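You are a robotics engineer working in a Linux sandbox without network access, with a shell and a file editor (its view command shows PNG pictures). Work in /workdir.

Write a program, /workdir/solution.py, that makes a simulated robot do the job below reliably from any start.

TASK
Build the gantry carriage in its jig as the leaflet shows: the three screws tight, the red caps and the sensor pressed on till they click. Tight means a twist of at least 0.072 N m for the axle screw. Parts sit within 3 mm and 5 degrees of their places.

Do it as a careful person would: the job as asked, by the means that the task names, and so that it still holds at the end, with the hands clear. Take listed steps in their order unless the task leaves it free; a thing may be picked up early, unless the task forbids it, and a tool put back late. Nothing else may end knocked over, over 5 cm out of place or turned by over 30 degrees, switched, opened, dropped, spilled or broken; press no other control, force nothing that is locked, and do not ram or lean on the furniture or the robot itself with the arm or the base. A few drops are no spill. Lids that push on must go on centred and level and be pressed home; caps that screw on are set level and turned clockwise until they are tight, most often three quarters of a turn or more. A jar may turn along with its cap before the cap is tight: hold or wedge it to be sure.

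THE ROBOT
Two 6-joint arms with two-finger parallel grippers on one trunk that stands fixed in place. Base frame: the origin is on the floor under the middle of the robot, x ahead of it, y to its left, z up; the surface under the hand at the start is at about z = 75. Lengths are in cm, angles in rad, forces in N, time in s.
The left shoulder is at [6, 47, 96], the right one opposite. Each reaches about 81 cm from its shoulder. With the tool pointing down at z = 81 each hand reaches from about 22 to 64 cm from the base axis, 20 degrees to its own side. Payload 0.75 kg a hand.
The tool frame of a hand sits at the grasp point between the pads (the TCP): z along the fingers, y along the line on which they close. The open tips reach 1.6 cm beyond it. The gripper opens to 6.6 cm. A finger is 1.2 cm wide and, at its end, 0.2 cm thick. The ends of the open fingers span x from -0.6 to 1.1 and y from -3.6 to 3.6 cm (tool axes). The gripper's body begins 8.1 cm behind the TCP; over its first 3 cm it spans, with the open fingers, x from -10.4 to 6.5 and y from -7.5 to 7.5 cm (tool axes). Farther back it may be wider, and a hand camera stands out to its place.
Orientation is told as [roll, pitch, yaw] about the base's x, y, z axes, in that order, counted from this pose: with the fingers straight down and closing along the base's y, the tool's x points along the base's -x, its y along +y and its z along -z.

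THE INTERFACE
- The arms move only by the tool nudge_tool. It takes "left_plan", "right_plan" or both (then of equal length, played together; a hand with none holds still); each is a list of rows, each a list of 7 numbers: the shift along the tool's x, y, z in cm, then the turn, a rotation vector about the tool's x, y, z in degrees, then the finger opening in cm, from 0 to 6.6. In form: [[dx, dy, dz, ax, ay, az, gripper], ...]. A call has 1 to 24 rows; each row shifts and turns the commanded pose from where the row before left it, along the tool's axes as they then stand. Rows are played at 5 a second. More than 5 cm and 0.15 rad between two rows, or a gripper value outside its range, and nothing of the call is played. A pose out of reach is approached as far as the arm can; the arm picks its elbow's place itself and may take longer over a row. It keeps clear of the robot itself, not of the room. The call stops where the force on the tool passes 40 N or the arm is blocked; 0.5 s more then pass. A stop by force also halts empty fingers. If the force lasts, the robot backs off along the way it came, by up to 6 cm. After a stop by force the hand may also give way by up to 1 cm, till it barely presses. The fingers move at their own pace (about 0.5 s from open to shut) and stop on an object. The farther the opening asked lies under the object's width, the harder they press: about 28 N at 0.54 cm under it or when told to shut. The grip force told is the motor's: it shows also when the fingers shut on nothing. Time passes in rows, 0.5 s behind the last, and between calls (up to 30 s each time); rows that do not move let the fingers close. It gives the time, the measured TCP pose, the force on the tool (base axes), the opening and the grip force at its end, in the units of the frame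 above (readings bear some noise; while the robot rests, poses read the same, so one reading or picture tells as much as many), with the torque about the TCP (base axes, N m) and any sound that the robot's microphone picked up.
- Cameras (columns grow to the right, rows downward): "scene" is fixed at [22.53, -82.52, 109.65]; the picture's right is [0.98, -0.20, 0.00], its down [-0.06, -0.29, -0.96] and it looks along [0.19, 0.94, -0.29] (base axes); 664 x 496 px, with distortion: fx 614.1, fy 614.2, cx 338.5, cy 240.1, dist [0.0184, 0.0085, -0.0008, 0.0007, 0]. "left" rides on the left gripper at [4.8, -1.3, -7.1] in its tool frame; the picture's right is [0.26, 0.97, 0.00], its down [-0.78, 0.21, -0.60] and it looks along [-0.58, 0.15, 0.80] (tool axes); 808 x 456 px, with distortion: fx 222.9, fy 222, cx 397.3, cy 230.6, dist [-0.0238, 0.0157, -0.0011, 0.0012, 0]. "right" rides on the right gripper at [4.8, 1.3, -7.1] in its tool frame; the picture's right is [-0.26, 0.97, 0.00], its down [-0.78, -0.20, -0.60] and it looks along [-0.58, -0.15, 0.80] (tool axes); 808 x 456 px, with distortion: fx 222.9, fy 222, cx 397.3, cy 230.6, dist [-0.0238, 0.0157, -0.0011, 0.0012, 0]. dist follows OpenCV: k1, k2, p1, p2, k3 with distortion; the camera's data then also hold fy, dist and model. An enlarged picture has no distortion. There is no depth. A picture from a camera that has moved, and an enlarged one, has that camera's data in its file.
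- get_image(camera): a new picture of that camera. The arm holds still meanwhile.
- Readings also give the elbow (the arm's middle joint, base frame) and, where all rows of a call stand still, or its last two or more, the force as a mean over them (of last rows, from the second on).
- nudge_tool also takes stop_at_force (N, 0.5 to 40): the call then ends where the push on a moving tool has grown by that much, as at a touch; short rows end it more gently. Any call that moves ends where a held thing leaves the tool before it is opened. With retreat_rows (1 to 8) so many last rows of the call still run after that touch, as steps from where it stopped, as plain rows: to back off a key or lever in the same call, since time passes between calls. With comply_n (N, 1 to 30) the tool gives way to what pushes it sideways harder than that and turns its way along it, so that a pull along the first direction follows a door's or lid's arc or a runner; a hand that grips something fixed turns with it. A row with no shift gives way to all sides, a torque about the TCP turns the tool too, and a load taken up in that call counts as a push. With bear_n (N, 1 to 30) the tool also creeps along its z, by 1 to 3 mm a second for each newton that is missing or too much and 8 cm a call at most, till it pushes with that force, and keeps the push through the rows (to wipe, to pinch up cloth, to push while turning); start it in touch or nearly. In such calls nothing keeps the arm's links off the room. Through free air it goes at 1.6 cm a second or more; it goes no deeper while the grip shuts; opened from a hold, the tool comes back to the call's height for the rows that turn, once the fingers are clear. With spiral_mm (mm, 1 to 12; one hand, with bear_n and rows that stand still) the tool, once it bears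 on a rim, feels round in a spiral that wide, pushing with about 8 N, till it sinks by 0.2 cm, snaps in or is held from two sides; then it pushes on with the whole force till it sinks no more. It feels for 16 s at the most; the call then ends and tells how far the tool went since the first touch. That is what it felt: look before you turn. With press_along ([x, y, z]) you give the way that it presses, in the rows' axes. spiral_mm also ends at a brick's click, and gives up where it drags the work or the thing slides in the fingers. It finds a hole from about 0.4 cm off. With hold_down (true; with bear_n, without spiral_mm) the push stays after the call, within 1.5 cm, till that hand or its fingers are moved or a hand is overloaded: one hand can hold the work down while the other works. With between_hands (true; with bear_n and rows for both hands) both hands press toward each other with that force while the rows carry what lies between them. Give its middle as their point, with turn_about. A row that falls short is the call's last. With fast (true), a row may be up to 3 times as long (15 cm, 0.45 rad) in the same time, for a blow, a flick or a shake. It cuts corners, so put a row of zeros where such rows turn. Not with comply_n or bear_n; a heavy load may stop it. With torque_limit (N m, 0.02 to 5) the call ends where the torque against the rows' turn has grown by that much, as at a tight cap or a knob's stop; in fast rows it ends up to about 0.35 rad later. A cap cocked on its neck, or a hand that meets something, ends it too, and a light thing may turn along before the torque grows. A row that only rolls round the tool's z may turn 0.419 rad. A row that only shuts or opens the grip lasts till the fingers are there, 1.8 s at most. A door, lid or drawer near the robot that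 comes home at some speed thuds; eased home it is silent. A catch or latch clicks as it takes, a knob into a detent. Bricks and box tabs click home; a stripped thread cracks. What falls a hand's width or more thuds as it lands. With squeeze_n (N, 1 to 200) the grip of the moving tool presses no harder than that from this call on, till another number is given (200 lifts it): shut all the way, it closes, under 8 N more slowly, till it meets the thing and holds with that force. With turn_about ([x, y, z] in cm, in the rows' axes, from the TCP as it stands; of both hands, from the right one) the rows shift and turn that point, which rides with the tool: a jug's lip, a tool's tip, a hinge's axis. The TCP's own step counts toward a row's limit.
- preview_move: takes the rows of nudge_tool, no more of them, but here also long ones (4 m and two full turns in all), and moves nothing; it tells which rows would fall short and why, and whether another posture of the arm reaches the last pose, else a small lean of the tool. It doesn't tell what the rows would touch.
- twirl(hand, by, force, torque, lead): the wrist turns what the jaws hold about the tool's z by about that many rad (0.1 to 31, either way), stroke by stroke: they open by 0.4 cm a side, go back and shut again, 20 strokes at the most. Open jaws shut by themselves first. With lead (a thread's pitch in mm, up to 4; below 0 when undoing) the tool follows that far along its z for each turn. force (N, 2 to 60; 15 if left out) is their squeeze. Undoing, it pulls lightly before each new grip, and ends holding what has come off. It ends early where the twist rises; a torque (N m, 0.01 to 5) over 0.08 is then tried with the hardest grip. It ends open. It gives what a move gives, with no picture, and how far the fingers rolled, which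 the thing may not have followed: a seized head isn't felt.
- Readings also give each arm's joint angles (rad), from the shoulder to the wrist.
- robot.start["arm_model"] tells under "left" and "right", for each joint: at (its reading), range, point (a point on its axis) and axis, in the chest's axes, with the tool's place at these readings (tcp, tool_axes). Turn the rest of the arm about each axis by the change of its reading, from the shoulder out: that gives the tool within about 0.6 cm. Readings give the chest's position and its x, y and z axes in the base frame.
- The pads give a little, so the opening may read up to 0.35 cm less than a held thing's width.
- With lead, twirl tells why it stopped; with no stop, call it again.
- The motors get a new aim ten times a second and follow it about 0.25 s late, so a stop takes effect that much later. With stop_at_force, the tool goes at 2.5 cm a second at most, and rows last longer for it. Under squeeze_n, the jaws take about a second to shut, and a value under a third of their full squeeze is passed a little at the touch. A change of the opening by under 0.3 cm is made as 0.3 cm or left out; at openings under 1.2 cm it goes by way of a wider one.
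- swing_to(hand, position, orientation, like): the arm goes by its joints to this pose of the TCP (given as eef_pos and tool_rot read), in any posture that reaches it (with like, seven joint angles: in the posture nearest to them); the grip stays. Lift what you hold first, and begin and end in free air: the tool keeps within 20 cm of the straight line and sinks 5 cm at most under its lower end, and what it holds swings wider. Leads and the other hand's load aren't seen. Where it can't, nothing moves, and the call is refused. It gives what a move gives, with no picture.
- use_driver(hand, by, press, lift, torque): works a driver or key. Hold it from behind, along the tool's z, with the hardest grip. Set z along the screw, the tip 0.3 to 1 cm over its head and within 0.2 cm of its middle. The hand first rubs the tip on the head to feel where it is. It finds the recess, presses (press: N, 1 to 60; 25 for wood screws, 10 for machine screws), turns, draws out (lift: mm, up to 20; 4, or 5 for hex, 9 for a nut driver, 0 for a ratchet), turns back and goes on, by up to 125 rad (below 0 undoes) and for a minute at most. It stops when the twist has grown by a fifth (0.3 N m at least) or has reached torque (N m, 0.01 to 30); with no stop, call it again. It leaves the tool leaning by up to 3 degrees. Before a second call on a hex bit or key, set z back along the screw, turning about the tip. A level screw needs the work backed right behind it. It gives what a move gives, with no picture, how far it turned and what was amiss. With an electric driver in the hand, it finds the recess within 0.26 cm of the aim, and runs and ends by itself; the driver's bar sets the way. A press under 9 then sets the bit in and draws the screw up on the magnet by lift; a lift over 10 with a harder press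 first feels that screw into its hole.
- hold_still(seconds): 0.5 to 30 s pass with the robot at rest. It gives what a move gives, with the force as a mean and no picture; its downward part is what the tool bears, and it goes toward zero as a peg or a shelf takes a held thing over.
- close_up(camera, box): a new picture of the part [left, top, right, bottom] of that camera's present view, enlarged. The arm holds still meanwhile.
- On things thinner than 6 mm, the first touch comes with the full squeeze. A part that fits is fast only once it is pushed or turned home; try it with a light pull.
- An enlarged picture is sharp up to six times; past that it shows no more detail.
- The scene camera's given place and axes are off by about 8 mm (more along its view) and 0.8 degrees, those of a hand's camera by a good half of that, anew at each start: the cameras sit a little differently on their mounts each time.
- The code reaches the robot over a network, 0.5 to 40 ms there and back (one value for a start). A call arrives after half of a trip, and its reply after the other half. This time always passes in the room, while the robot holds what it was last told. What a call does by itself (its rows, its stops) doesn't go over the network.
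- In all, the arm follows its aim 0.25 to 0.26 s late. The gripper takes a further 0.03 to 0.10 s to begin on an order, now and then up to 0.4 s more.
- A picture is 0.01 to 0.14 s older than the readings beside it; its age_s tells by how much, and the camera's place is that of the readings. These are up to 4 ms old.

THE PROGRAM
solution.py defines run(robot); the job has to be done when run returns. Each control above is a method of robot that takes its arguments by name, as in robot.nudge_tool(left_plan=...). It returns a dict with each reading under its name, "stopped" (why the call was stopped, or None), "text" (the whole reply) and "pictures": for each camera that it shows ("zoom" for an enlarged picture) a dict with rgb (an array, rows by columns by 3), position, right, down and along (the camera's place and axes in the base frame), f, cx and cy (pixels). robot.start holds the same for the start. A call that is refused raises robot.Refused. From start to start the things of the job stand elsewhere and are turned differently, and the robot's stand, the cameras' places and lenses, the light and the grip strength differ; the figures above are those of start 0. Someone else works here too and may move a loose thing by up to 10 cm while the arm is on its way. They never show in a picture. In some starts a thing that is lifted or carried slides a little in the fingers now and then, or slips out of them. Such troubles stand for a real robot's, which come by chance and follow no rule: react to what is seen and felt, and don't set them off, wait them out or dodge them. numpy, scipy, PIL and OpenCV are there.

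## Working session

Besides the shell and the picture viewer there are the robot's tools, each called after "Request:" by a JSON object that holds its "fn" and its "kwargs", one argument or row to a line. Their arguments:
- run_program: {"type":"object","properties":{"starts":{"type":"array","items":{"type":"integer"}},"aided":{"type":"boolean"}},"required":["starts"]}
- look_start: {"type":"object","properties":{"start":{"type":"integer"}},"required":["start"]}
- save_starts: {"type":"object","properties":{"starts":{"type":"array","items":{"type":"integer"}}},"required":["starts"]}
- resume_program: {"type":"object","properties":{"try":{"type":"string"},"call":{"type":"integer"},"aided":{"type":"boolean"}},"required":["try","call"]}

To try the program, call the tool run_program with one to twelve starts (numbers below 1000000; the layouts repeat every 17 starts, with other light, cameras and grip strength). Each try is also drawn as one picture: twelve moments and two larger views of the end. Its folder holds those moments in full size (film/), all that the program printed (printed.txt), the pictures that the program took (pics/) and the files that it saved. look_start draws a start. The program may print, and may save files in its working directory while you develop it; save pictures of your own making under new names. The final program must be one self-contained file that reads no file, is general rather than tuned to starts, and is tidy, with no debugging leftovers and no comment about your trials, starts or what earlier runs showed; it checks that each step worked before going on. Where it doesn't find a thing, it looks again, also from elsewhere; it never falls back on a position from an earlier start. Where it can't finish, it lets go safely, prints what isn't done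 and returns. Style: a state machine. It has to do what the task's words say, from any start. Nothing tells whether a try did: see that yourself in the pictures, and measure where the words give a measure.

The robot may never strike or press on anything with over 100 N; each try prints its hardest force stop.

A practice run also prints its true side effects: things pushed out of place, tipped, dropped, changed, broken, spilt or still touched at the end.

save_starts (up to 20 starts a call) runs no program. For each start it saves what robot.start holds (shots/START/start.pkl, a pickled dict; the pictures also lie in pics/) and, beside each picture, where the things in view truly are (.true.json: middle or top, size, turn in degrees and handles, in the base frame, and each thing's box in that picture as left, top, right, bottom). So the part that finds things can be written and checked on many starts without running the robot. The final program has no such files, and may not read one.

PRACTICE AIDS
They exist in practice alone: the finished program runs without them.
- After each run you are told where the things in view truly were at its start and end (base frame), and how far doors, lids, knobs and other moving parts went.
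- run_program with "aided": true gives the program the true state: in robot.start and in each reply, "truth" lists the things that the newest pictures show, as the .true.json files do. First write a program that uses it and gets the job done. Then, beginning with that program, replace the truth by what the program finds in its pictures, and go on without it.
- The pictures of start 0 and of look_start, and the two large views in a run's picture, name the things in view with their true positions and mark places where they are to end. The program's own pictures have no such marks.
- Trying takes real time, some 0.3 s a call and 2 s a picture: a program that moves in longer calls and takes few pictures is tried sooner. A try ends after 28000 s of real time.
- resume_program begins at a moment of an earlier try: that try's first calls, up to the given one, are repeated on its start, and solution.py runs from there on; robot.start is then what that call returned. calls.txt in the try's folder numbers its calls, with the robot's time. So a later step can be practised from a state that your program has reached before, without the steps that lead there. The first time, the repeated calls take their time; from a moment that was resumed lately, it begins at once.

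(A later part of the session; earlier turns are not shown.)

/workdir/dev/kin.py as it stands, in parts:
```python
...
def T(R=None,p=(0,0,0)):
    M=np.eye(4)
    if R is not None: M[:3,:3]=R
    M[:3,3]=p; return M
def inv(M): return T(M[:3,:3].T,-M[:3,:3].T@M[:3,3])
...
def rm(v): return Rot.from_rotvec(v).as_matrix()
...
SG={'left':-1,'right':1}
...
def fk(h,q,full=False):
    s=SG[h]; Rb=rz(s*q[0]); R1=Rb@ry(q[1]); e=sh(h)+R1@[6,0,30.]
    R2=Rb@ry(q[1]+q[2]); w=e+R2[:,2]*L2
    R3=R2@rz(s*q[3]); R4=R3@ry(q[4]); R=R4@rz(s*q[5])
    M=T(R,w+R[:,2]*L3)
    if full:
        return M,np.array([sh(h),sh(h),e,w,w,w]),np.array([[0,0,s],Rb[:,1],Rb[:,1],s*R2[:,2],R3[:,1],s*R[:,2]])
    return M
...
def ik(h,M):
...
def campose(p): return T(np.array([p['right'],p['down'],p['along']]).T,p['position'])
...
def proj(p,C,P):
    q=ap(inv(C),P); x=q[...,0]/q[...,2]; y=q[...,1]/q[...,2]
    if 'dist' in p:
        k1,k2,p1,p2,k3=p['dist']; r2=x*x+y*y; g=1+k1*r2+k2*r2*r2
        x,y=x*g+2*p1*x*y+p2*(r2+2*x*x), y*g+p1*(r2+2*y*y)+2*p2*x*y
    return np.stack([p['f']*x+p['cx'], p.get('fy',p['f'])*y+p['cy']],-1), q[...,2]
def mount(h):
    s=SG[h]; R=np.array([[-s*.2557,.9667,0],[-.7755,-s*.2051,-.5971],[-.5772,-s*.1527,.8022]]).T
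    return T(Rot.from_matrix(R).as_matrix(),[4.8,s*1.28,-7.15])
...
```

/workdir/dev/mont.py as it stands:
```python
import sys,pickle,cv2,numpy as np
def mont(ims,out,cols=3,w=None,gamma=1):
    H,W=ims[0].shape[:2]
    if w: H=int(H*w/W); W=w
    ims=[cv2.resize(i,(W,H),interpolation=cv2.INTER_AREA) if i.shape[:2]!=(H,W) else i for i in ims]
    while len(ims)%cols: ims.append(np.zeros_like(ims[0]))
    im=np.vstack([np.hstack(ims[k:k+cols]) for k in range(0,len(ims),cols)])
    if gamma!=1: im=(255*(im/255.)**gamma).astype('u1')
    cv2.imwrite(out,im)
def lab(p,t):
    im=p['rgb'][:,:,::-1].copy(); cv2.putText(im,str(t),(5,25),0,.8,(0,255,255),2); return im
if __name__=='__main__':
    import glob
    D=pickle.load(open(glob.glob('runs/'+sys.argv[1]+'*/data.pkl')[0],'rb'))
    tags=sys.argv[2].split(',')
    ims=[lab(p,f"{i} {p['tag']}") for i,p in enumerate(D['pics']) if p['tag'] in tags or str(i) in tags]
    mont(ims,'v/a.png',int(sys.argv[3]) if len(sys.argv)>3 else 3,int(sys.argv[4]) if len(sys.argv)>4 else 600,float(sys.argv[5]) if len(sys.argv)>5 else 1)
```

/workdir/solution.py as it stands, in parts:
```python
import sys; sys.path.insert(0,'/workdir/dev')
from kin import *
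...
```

View /workdir/v/a.png

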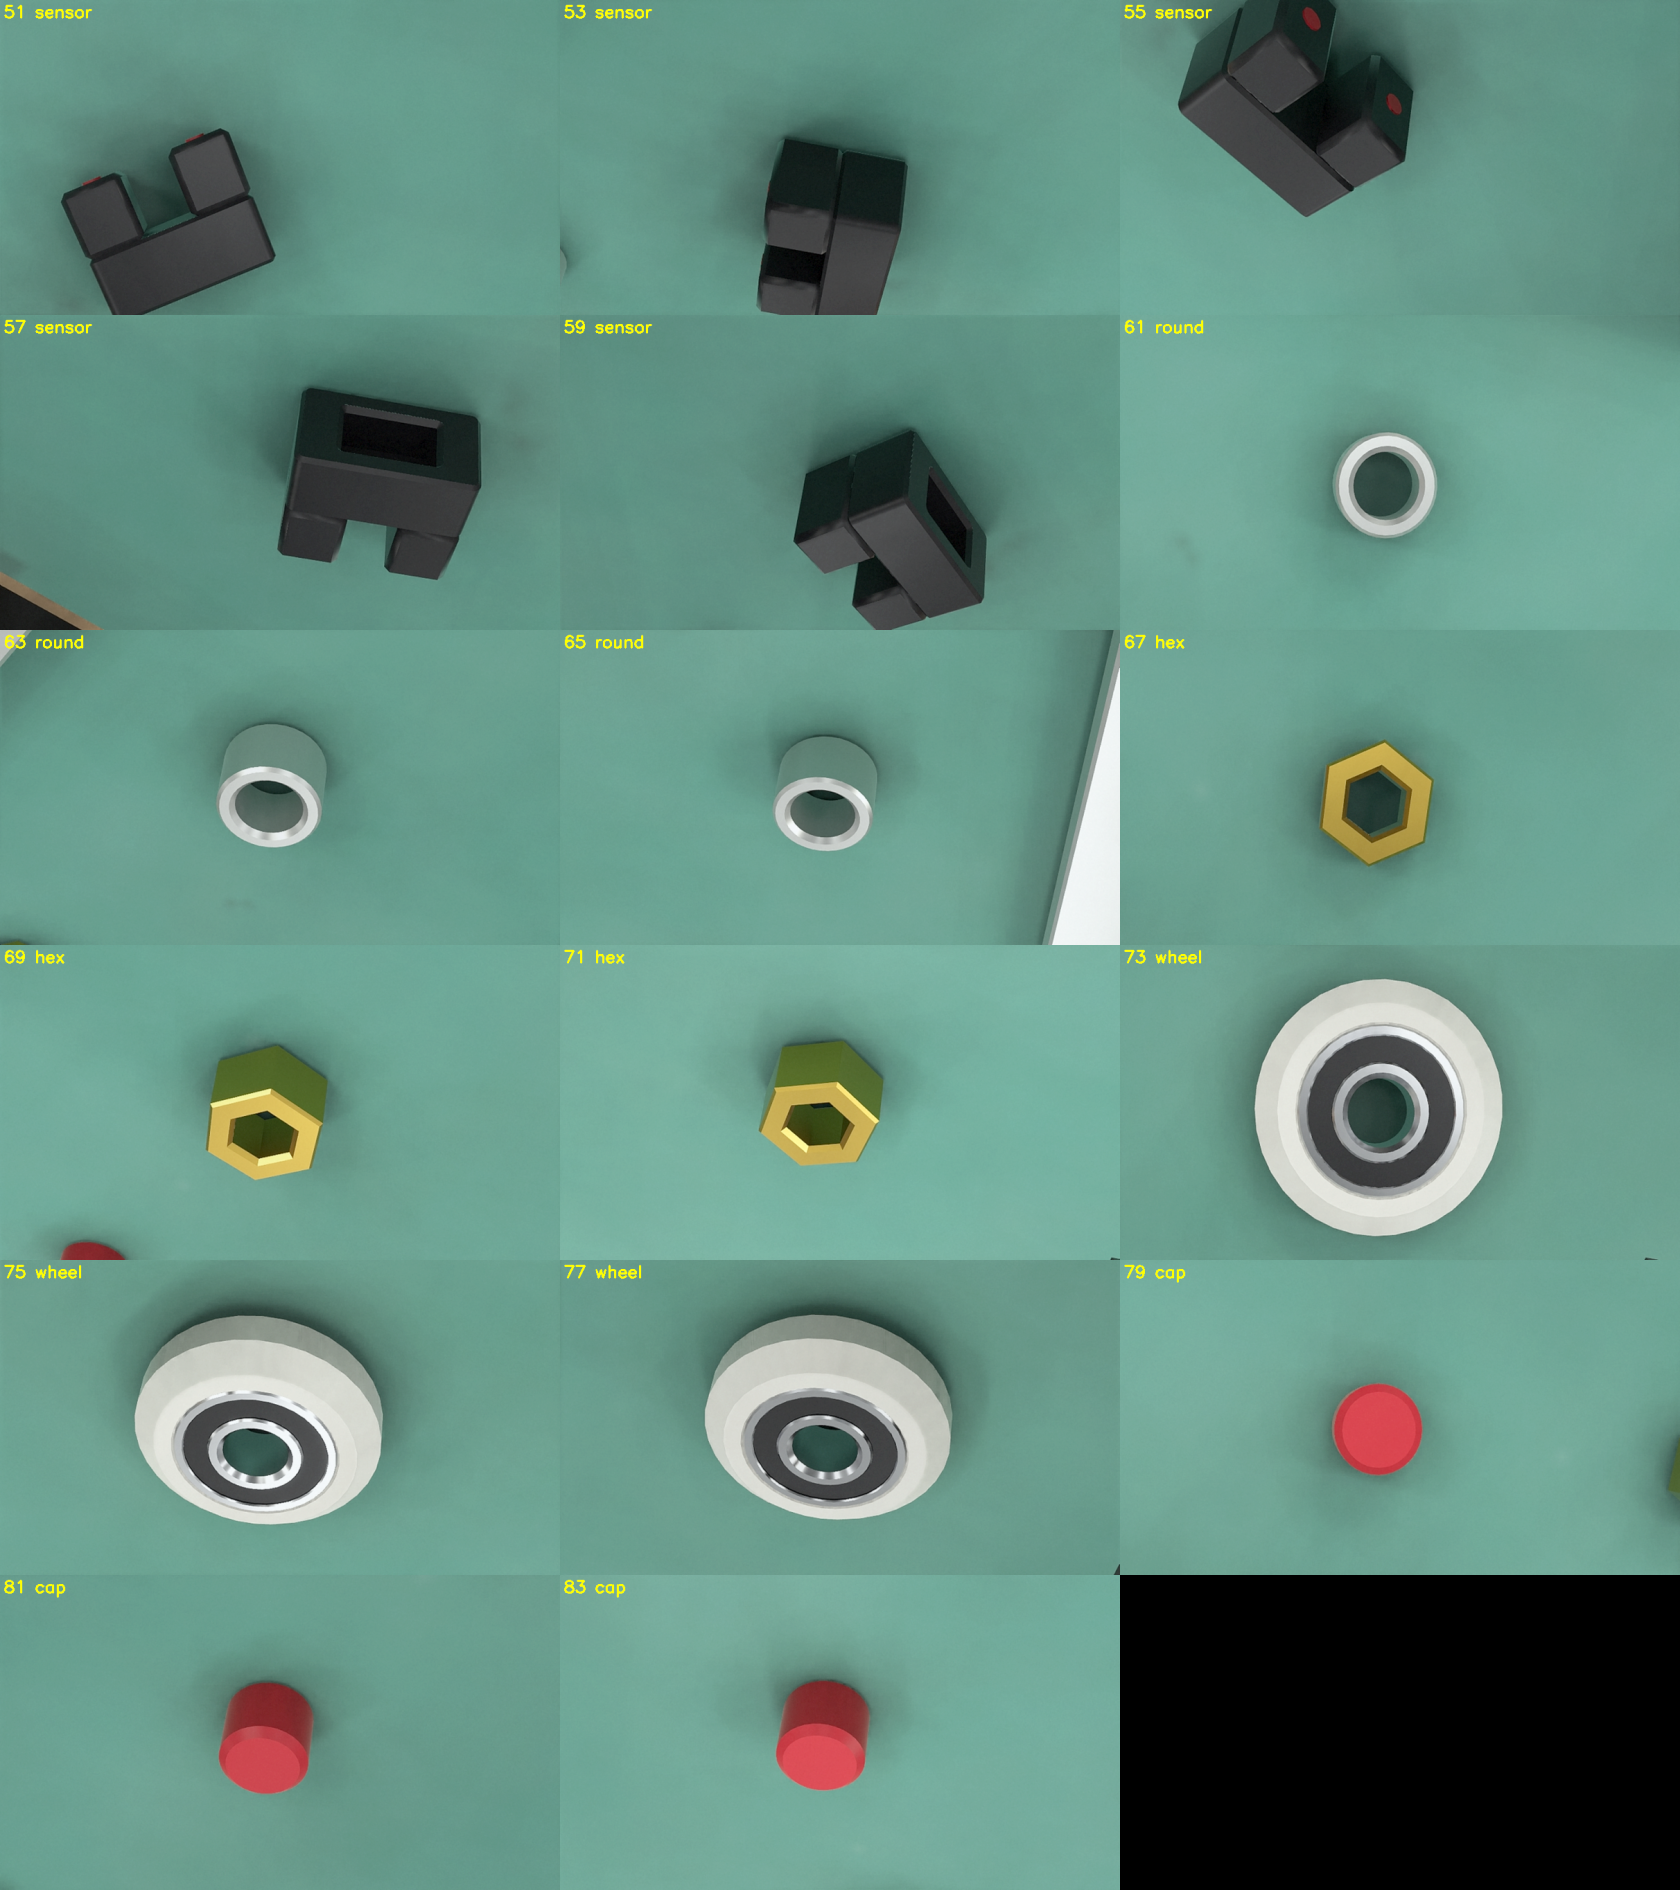

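```bash
cd /workdir; python3 dev/mont.py 006 screw,idler,27,28,29,32,33,34,47,48,49 3 560 0.85; cp v/a.png v/b.png;  python3 dev/mont.py 006 1,2,3,5,17,18,21,26,31,103,104,107 3 560 0.85
```

```text
(no output)
```

View /workdir/v/b.png

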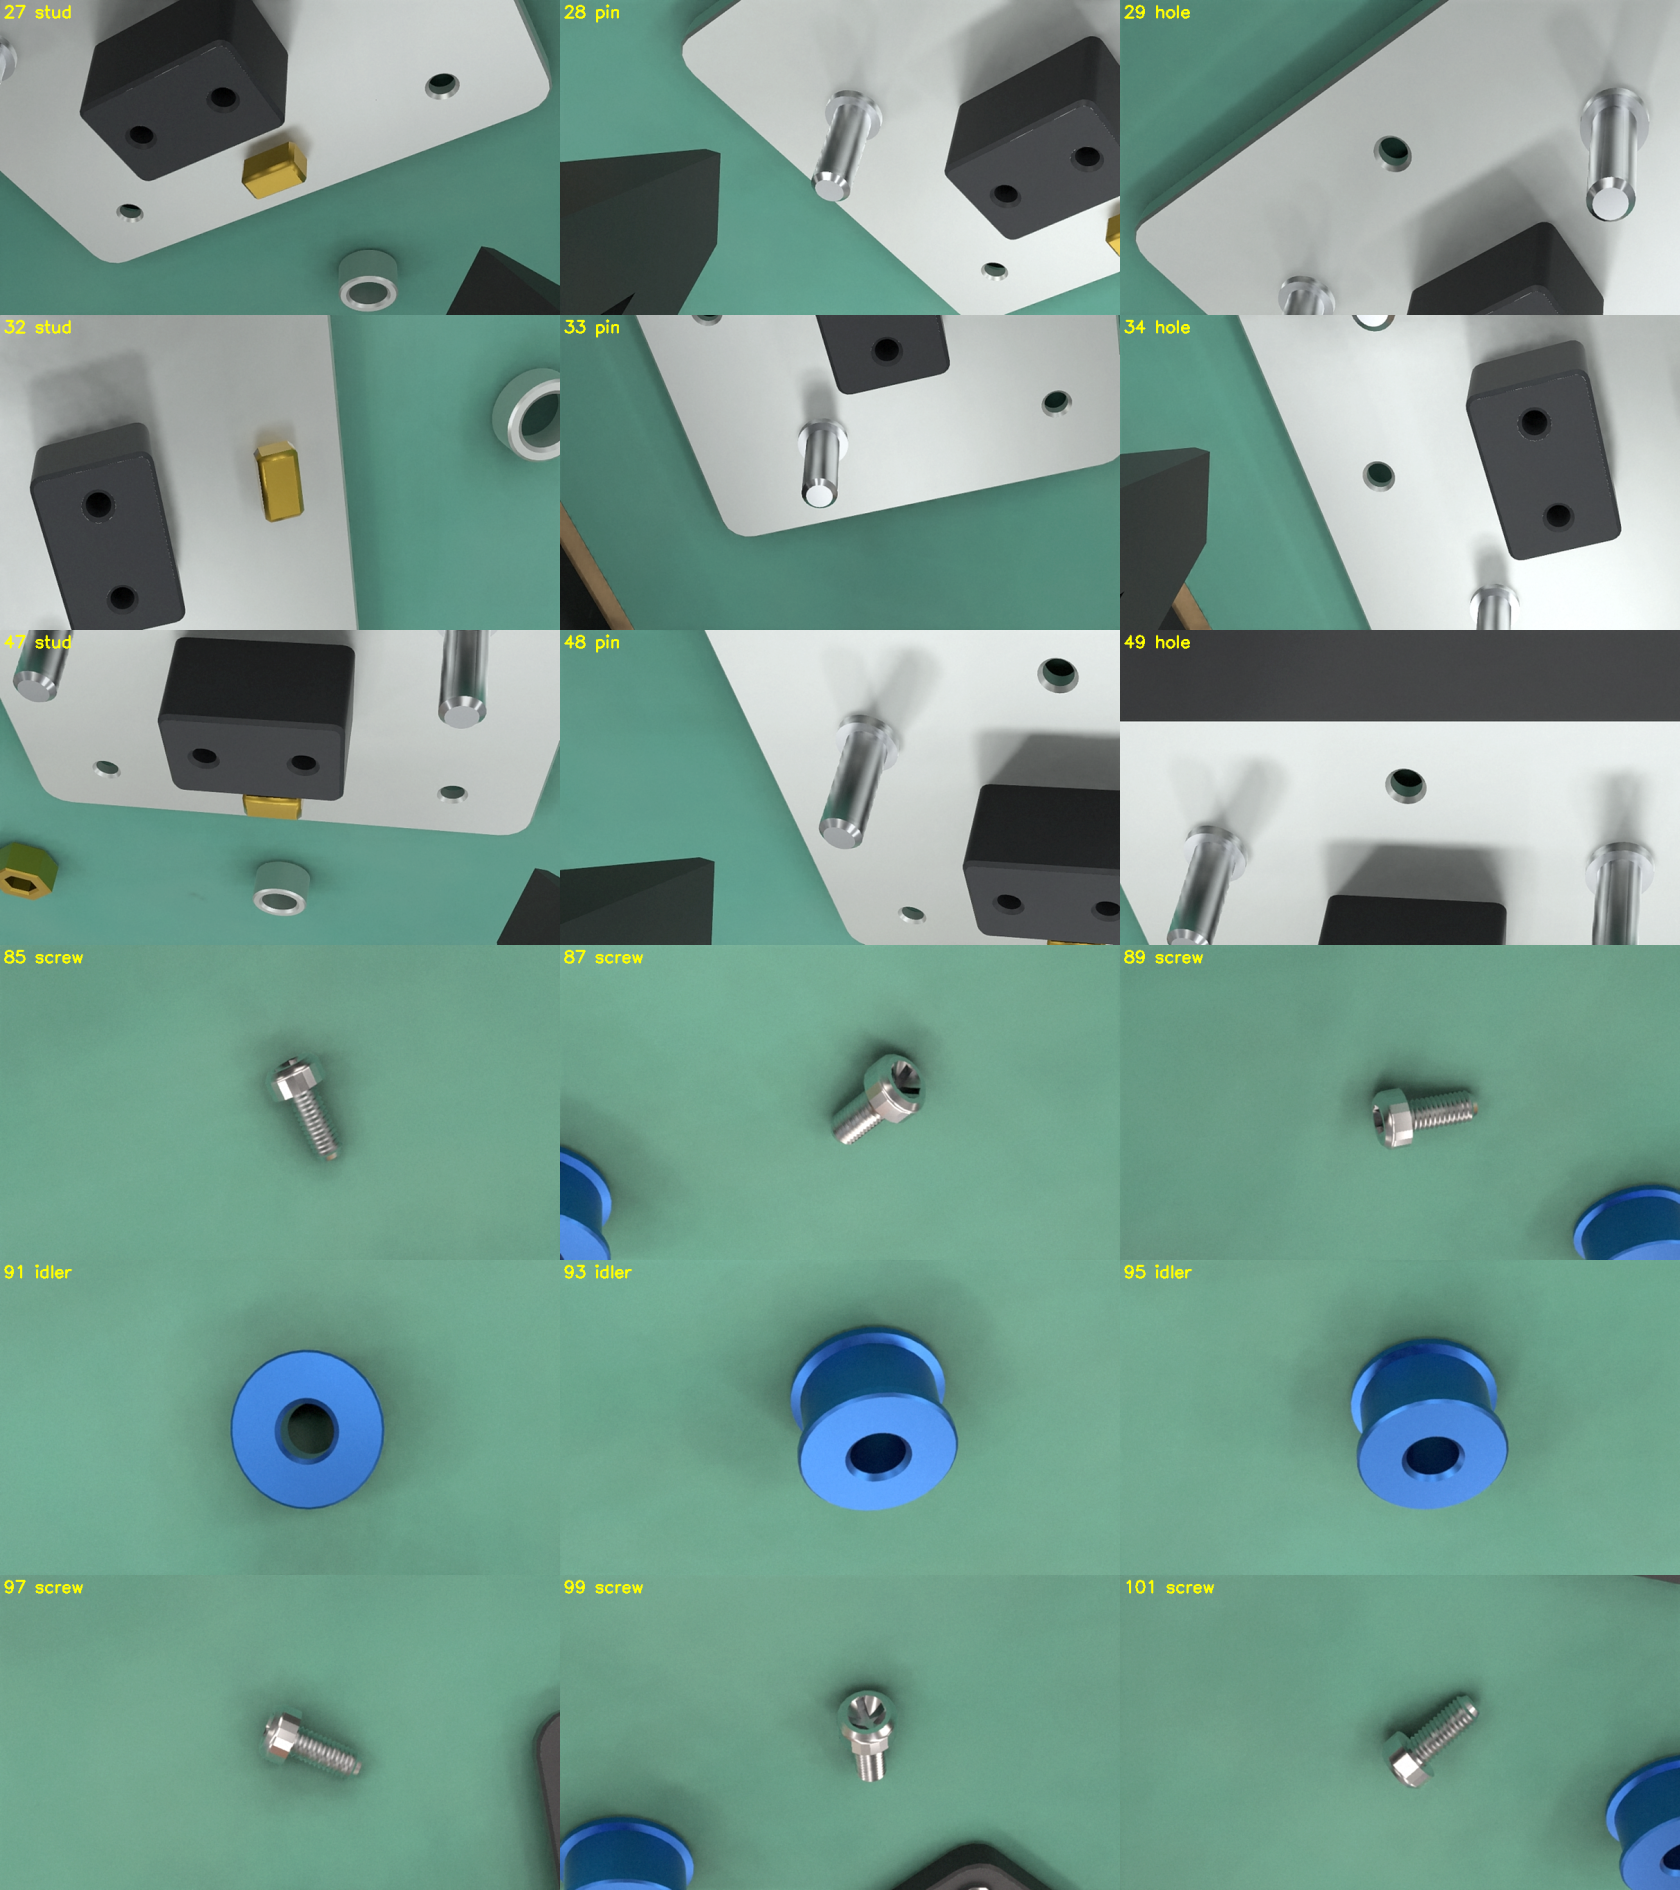

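View /workdir/v/a.png

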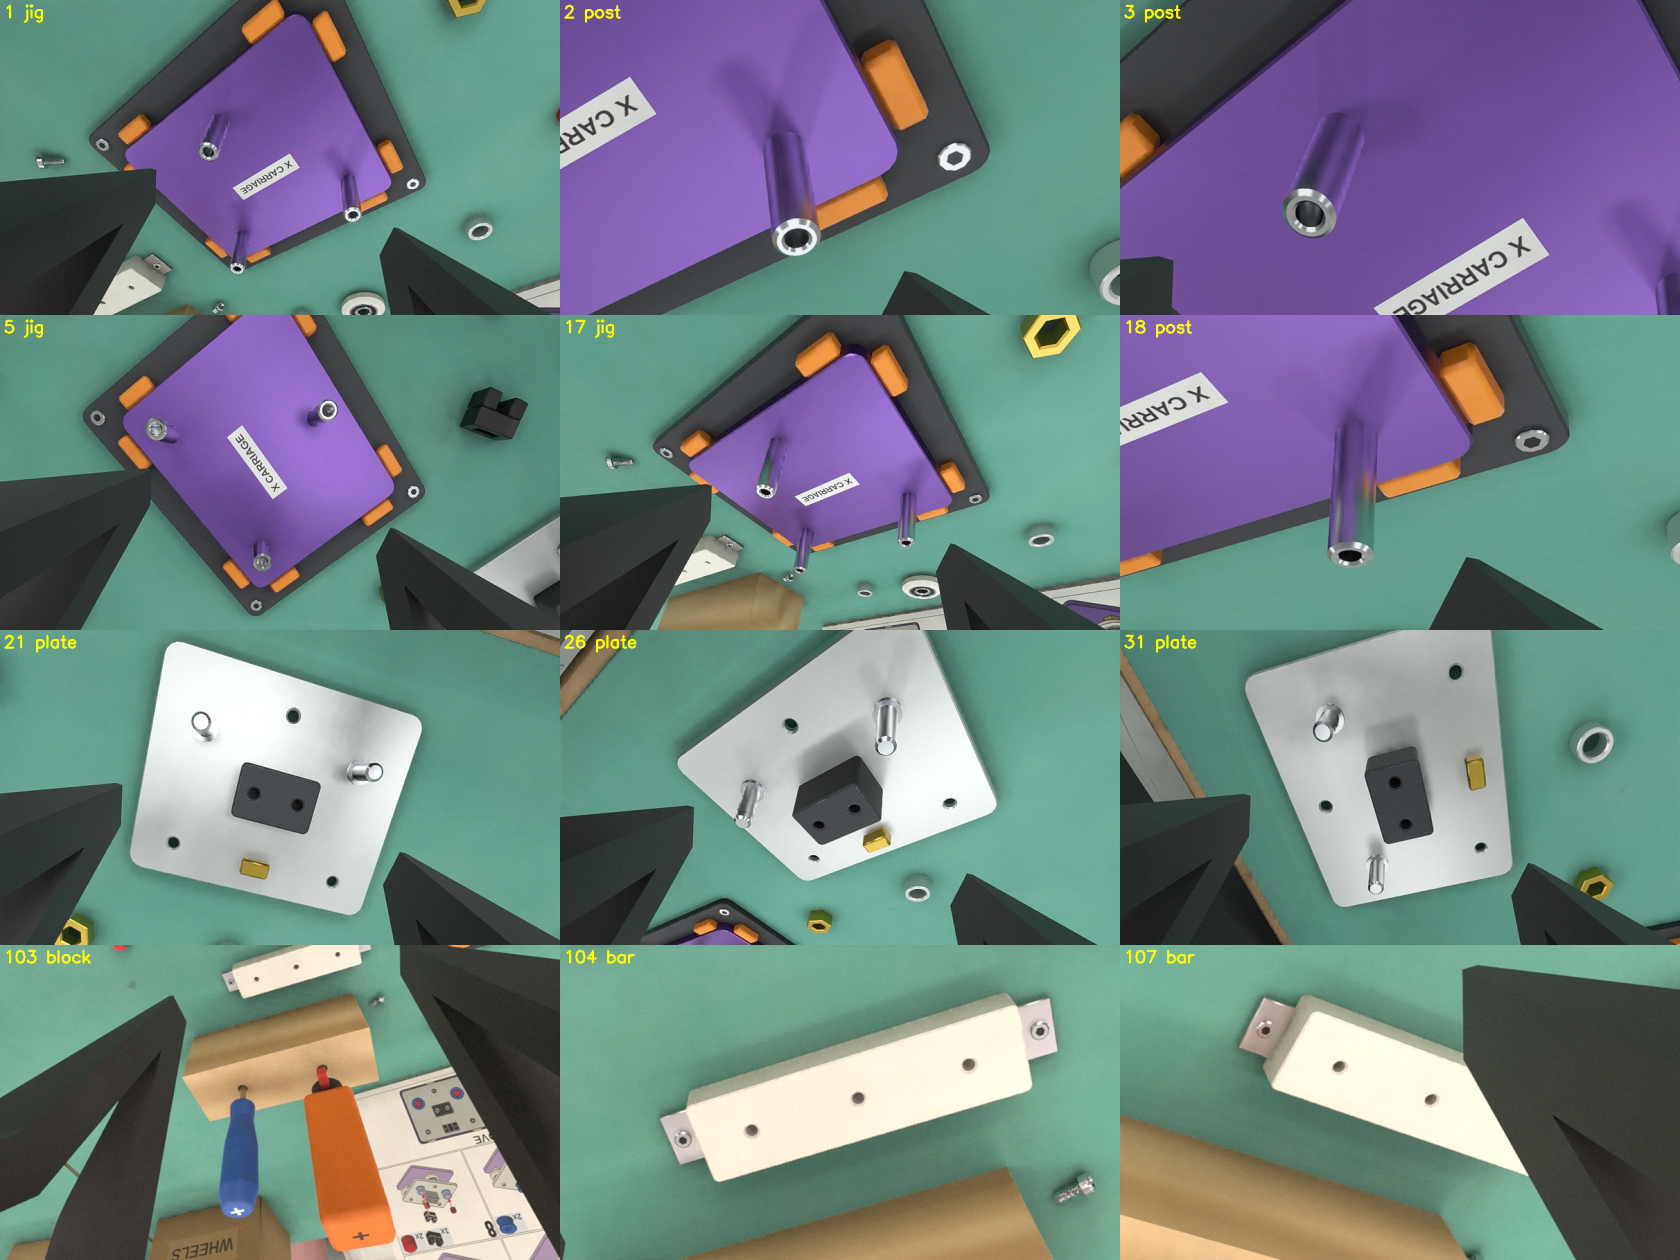

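```bash
cd /workdir; cat > dev/calib0.py <<'EOF'
# offline: camera poses for start 0 from the PnP set (run 005), as a function of the camera pose given with a picture
import sys; sys.path.insert(0,'/workdir/dev')
from kin import *
from scipy.optimize import least_squares
def grav(h,q):
    M,P,A=fk(h,q,True); pts=[(P[1]+P[2])/2,(P[2]+P[3])/2,P[3]*.6+M[:3,3]*.4]; m=[.8,.8,.9]; first=[2,3,6]
    t=np.zeros(6)
    for c,mm,k in zip(pts,m,first): t[:k]+=(np.cross(A,c-P)@[0,0,-9.81*mm]/100)[:k]
    return t
def model(h,x,p):
    q=ik(h,campose(p)@inv(mount(h))); return fk(h,q+x[6:12]+x[12:18]*grav(h,q))@mount(h)@T(rm(x[:3]),x[3:6])
if __name__=='__main__':
    np.set_printoptions(precision=3,suppress=True,linewidth=200)
    D=pickle.load(open('runs/005_start0/data.pkl.pnp','rb')); X={}
    for h in SG:
        L=[(p,r) for i,p,r in D if p['cam']==h and len(r[1])>=5]
        sg=np.r_[[.005]*3,[.4]*3,[.05]*6,[.005]*6]
        f=lambda x:np.concatenate([(proj(p,model(h,x,p),r[1])[0]-r[2]).ravel() for p,r in L]+[x/sg])
        s=least_squares(f,np.zeros(18),loss='soft_l1'); X[h]=s.x; print(np.degrees(s.x[:3]),s.x[3:6],np.degrees(s.x[6:]),np.median(abs(s.fun)))
    pickle.dump(X,open('dev/x0.pkl','wb'))
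EOF
python3 dev/calib0.py
cat > dev/rect.py <<'EOF'
import sys; sys.path.insert(0,'/workdir/dev')
from calib0 import *
from mont import mont
X=pickle.load(open('dev/x0.pkl','rb')); D=pickle.load(open('runs/006_start0/data.pkl','rb'))['pics']
def rect(i,c,z,half,S):
    p=D[i]; C=model(p['cam'],X[p['cam']],p)
    a=np.arange(half,-half,-1/S); Xg,Yg=np.meshgrid(c[0]+a,c[1]+a,indexing='ij')
    u,_=proj(p,C,np.stack([Xg,Yg,np.full_like(Xg,z)],-1))
    im=cv2.remap(p['rgb'][:,:,::-1].copy(),u[...,0].astype('f4'),u[...,1].astype('f4'),cv2.INTER_LINEAR)
    for k in range(-int(half),int(half)+1):
        t=int((half-k)*S); im[t:t+1,::4]=255; im[::4,t:t+1]=255
        cv2.putText(im,str(k),(t,12),0,.4,(0,255,255),1); cv2.putText(im,str(k),(0,t),0,.4,(0,255,255),1)
    return im
if __name__=='__main__':
    mont([rect(5,[40,2],76.2,9,45),rect(1,[40,2],76.2,9,45),rect(21,[28.4,22.1],75.6,9,45),rect(13,[40,2],75.5,9,45)],'v/a.png',2)
EOF
python3 dev/rect.py
```

```text
[ 0.511 -0.167 -0.113] [ 0.355 -0.122  0.206] [-0.046 -0.607  0.343  0.904 -0.973 -1.473  0.     0.029  0.082  0.556  0.208  0.   ] 0.5134764784121262
[-0.093  0.212  0.18 ] [-0.5   -0.329  0.194] [-1.15  -0.868  0.08   3.392  0.032  0.677  0.     0.035  0.179  0.011  0.315  0.   ] 0.35264107134040046
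```

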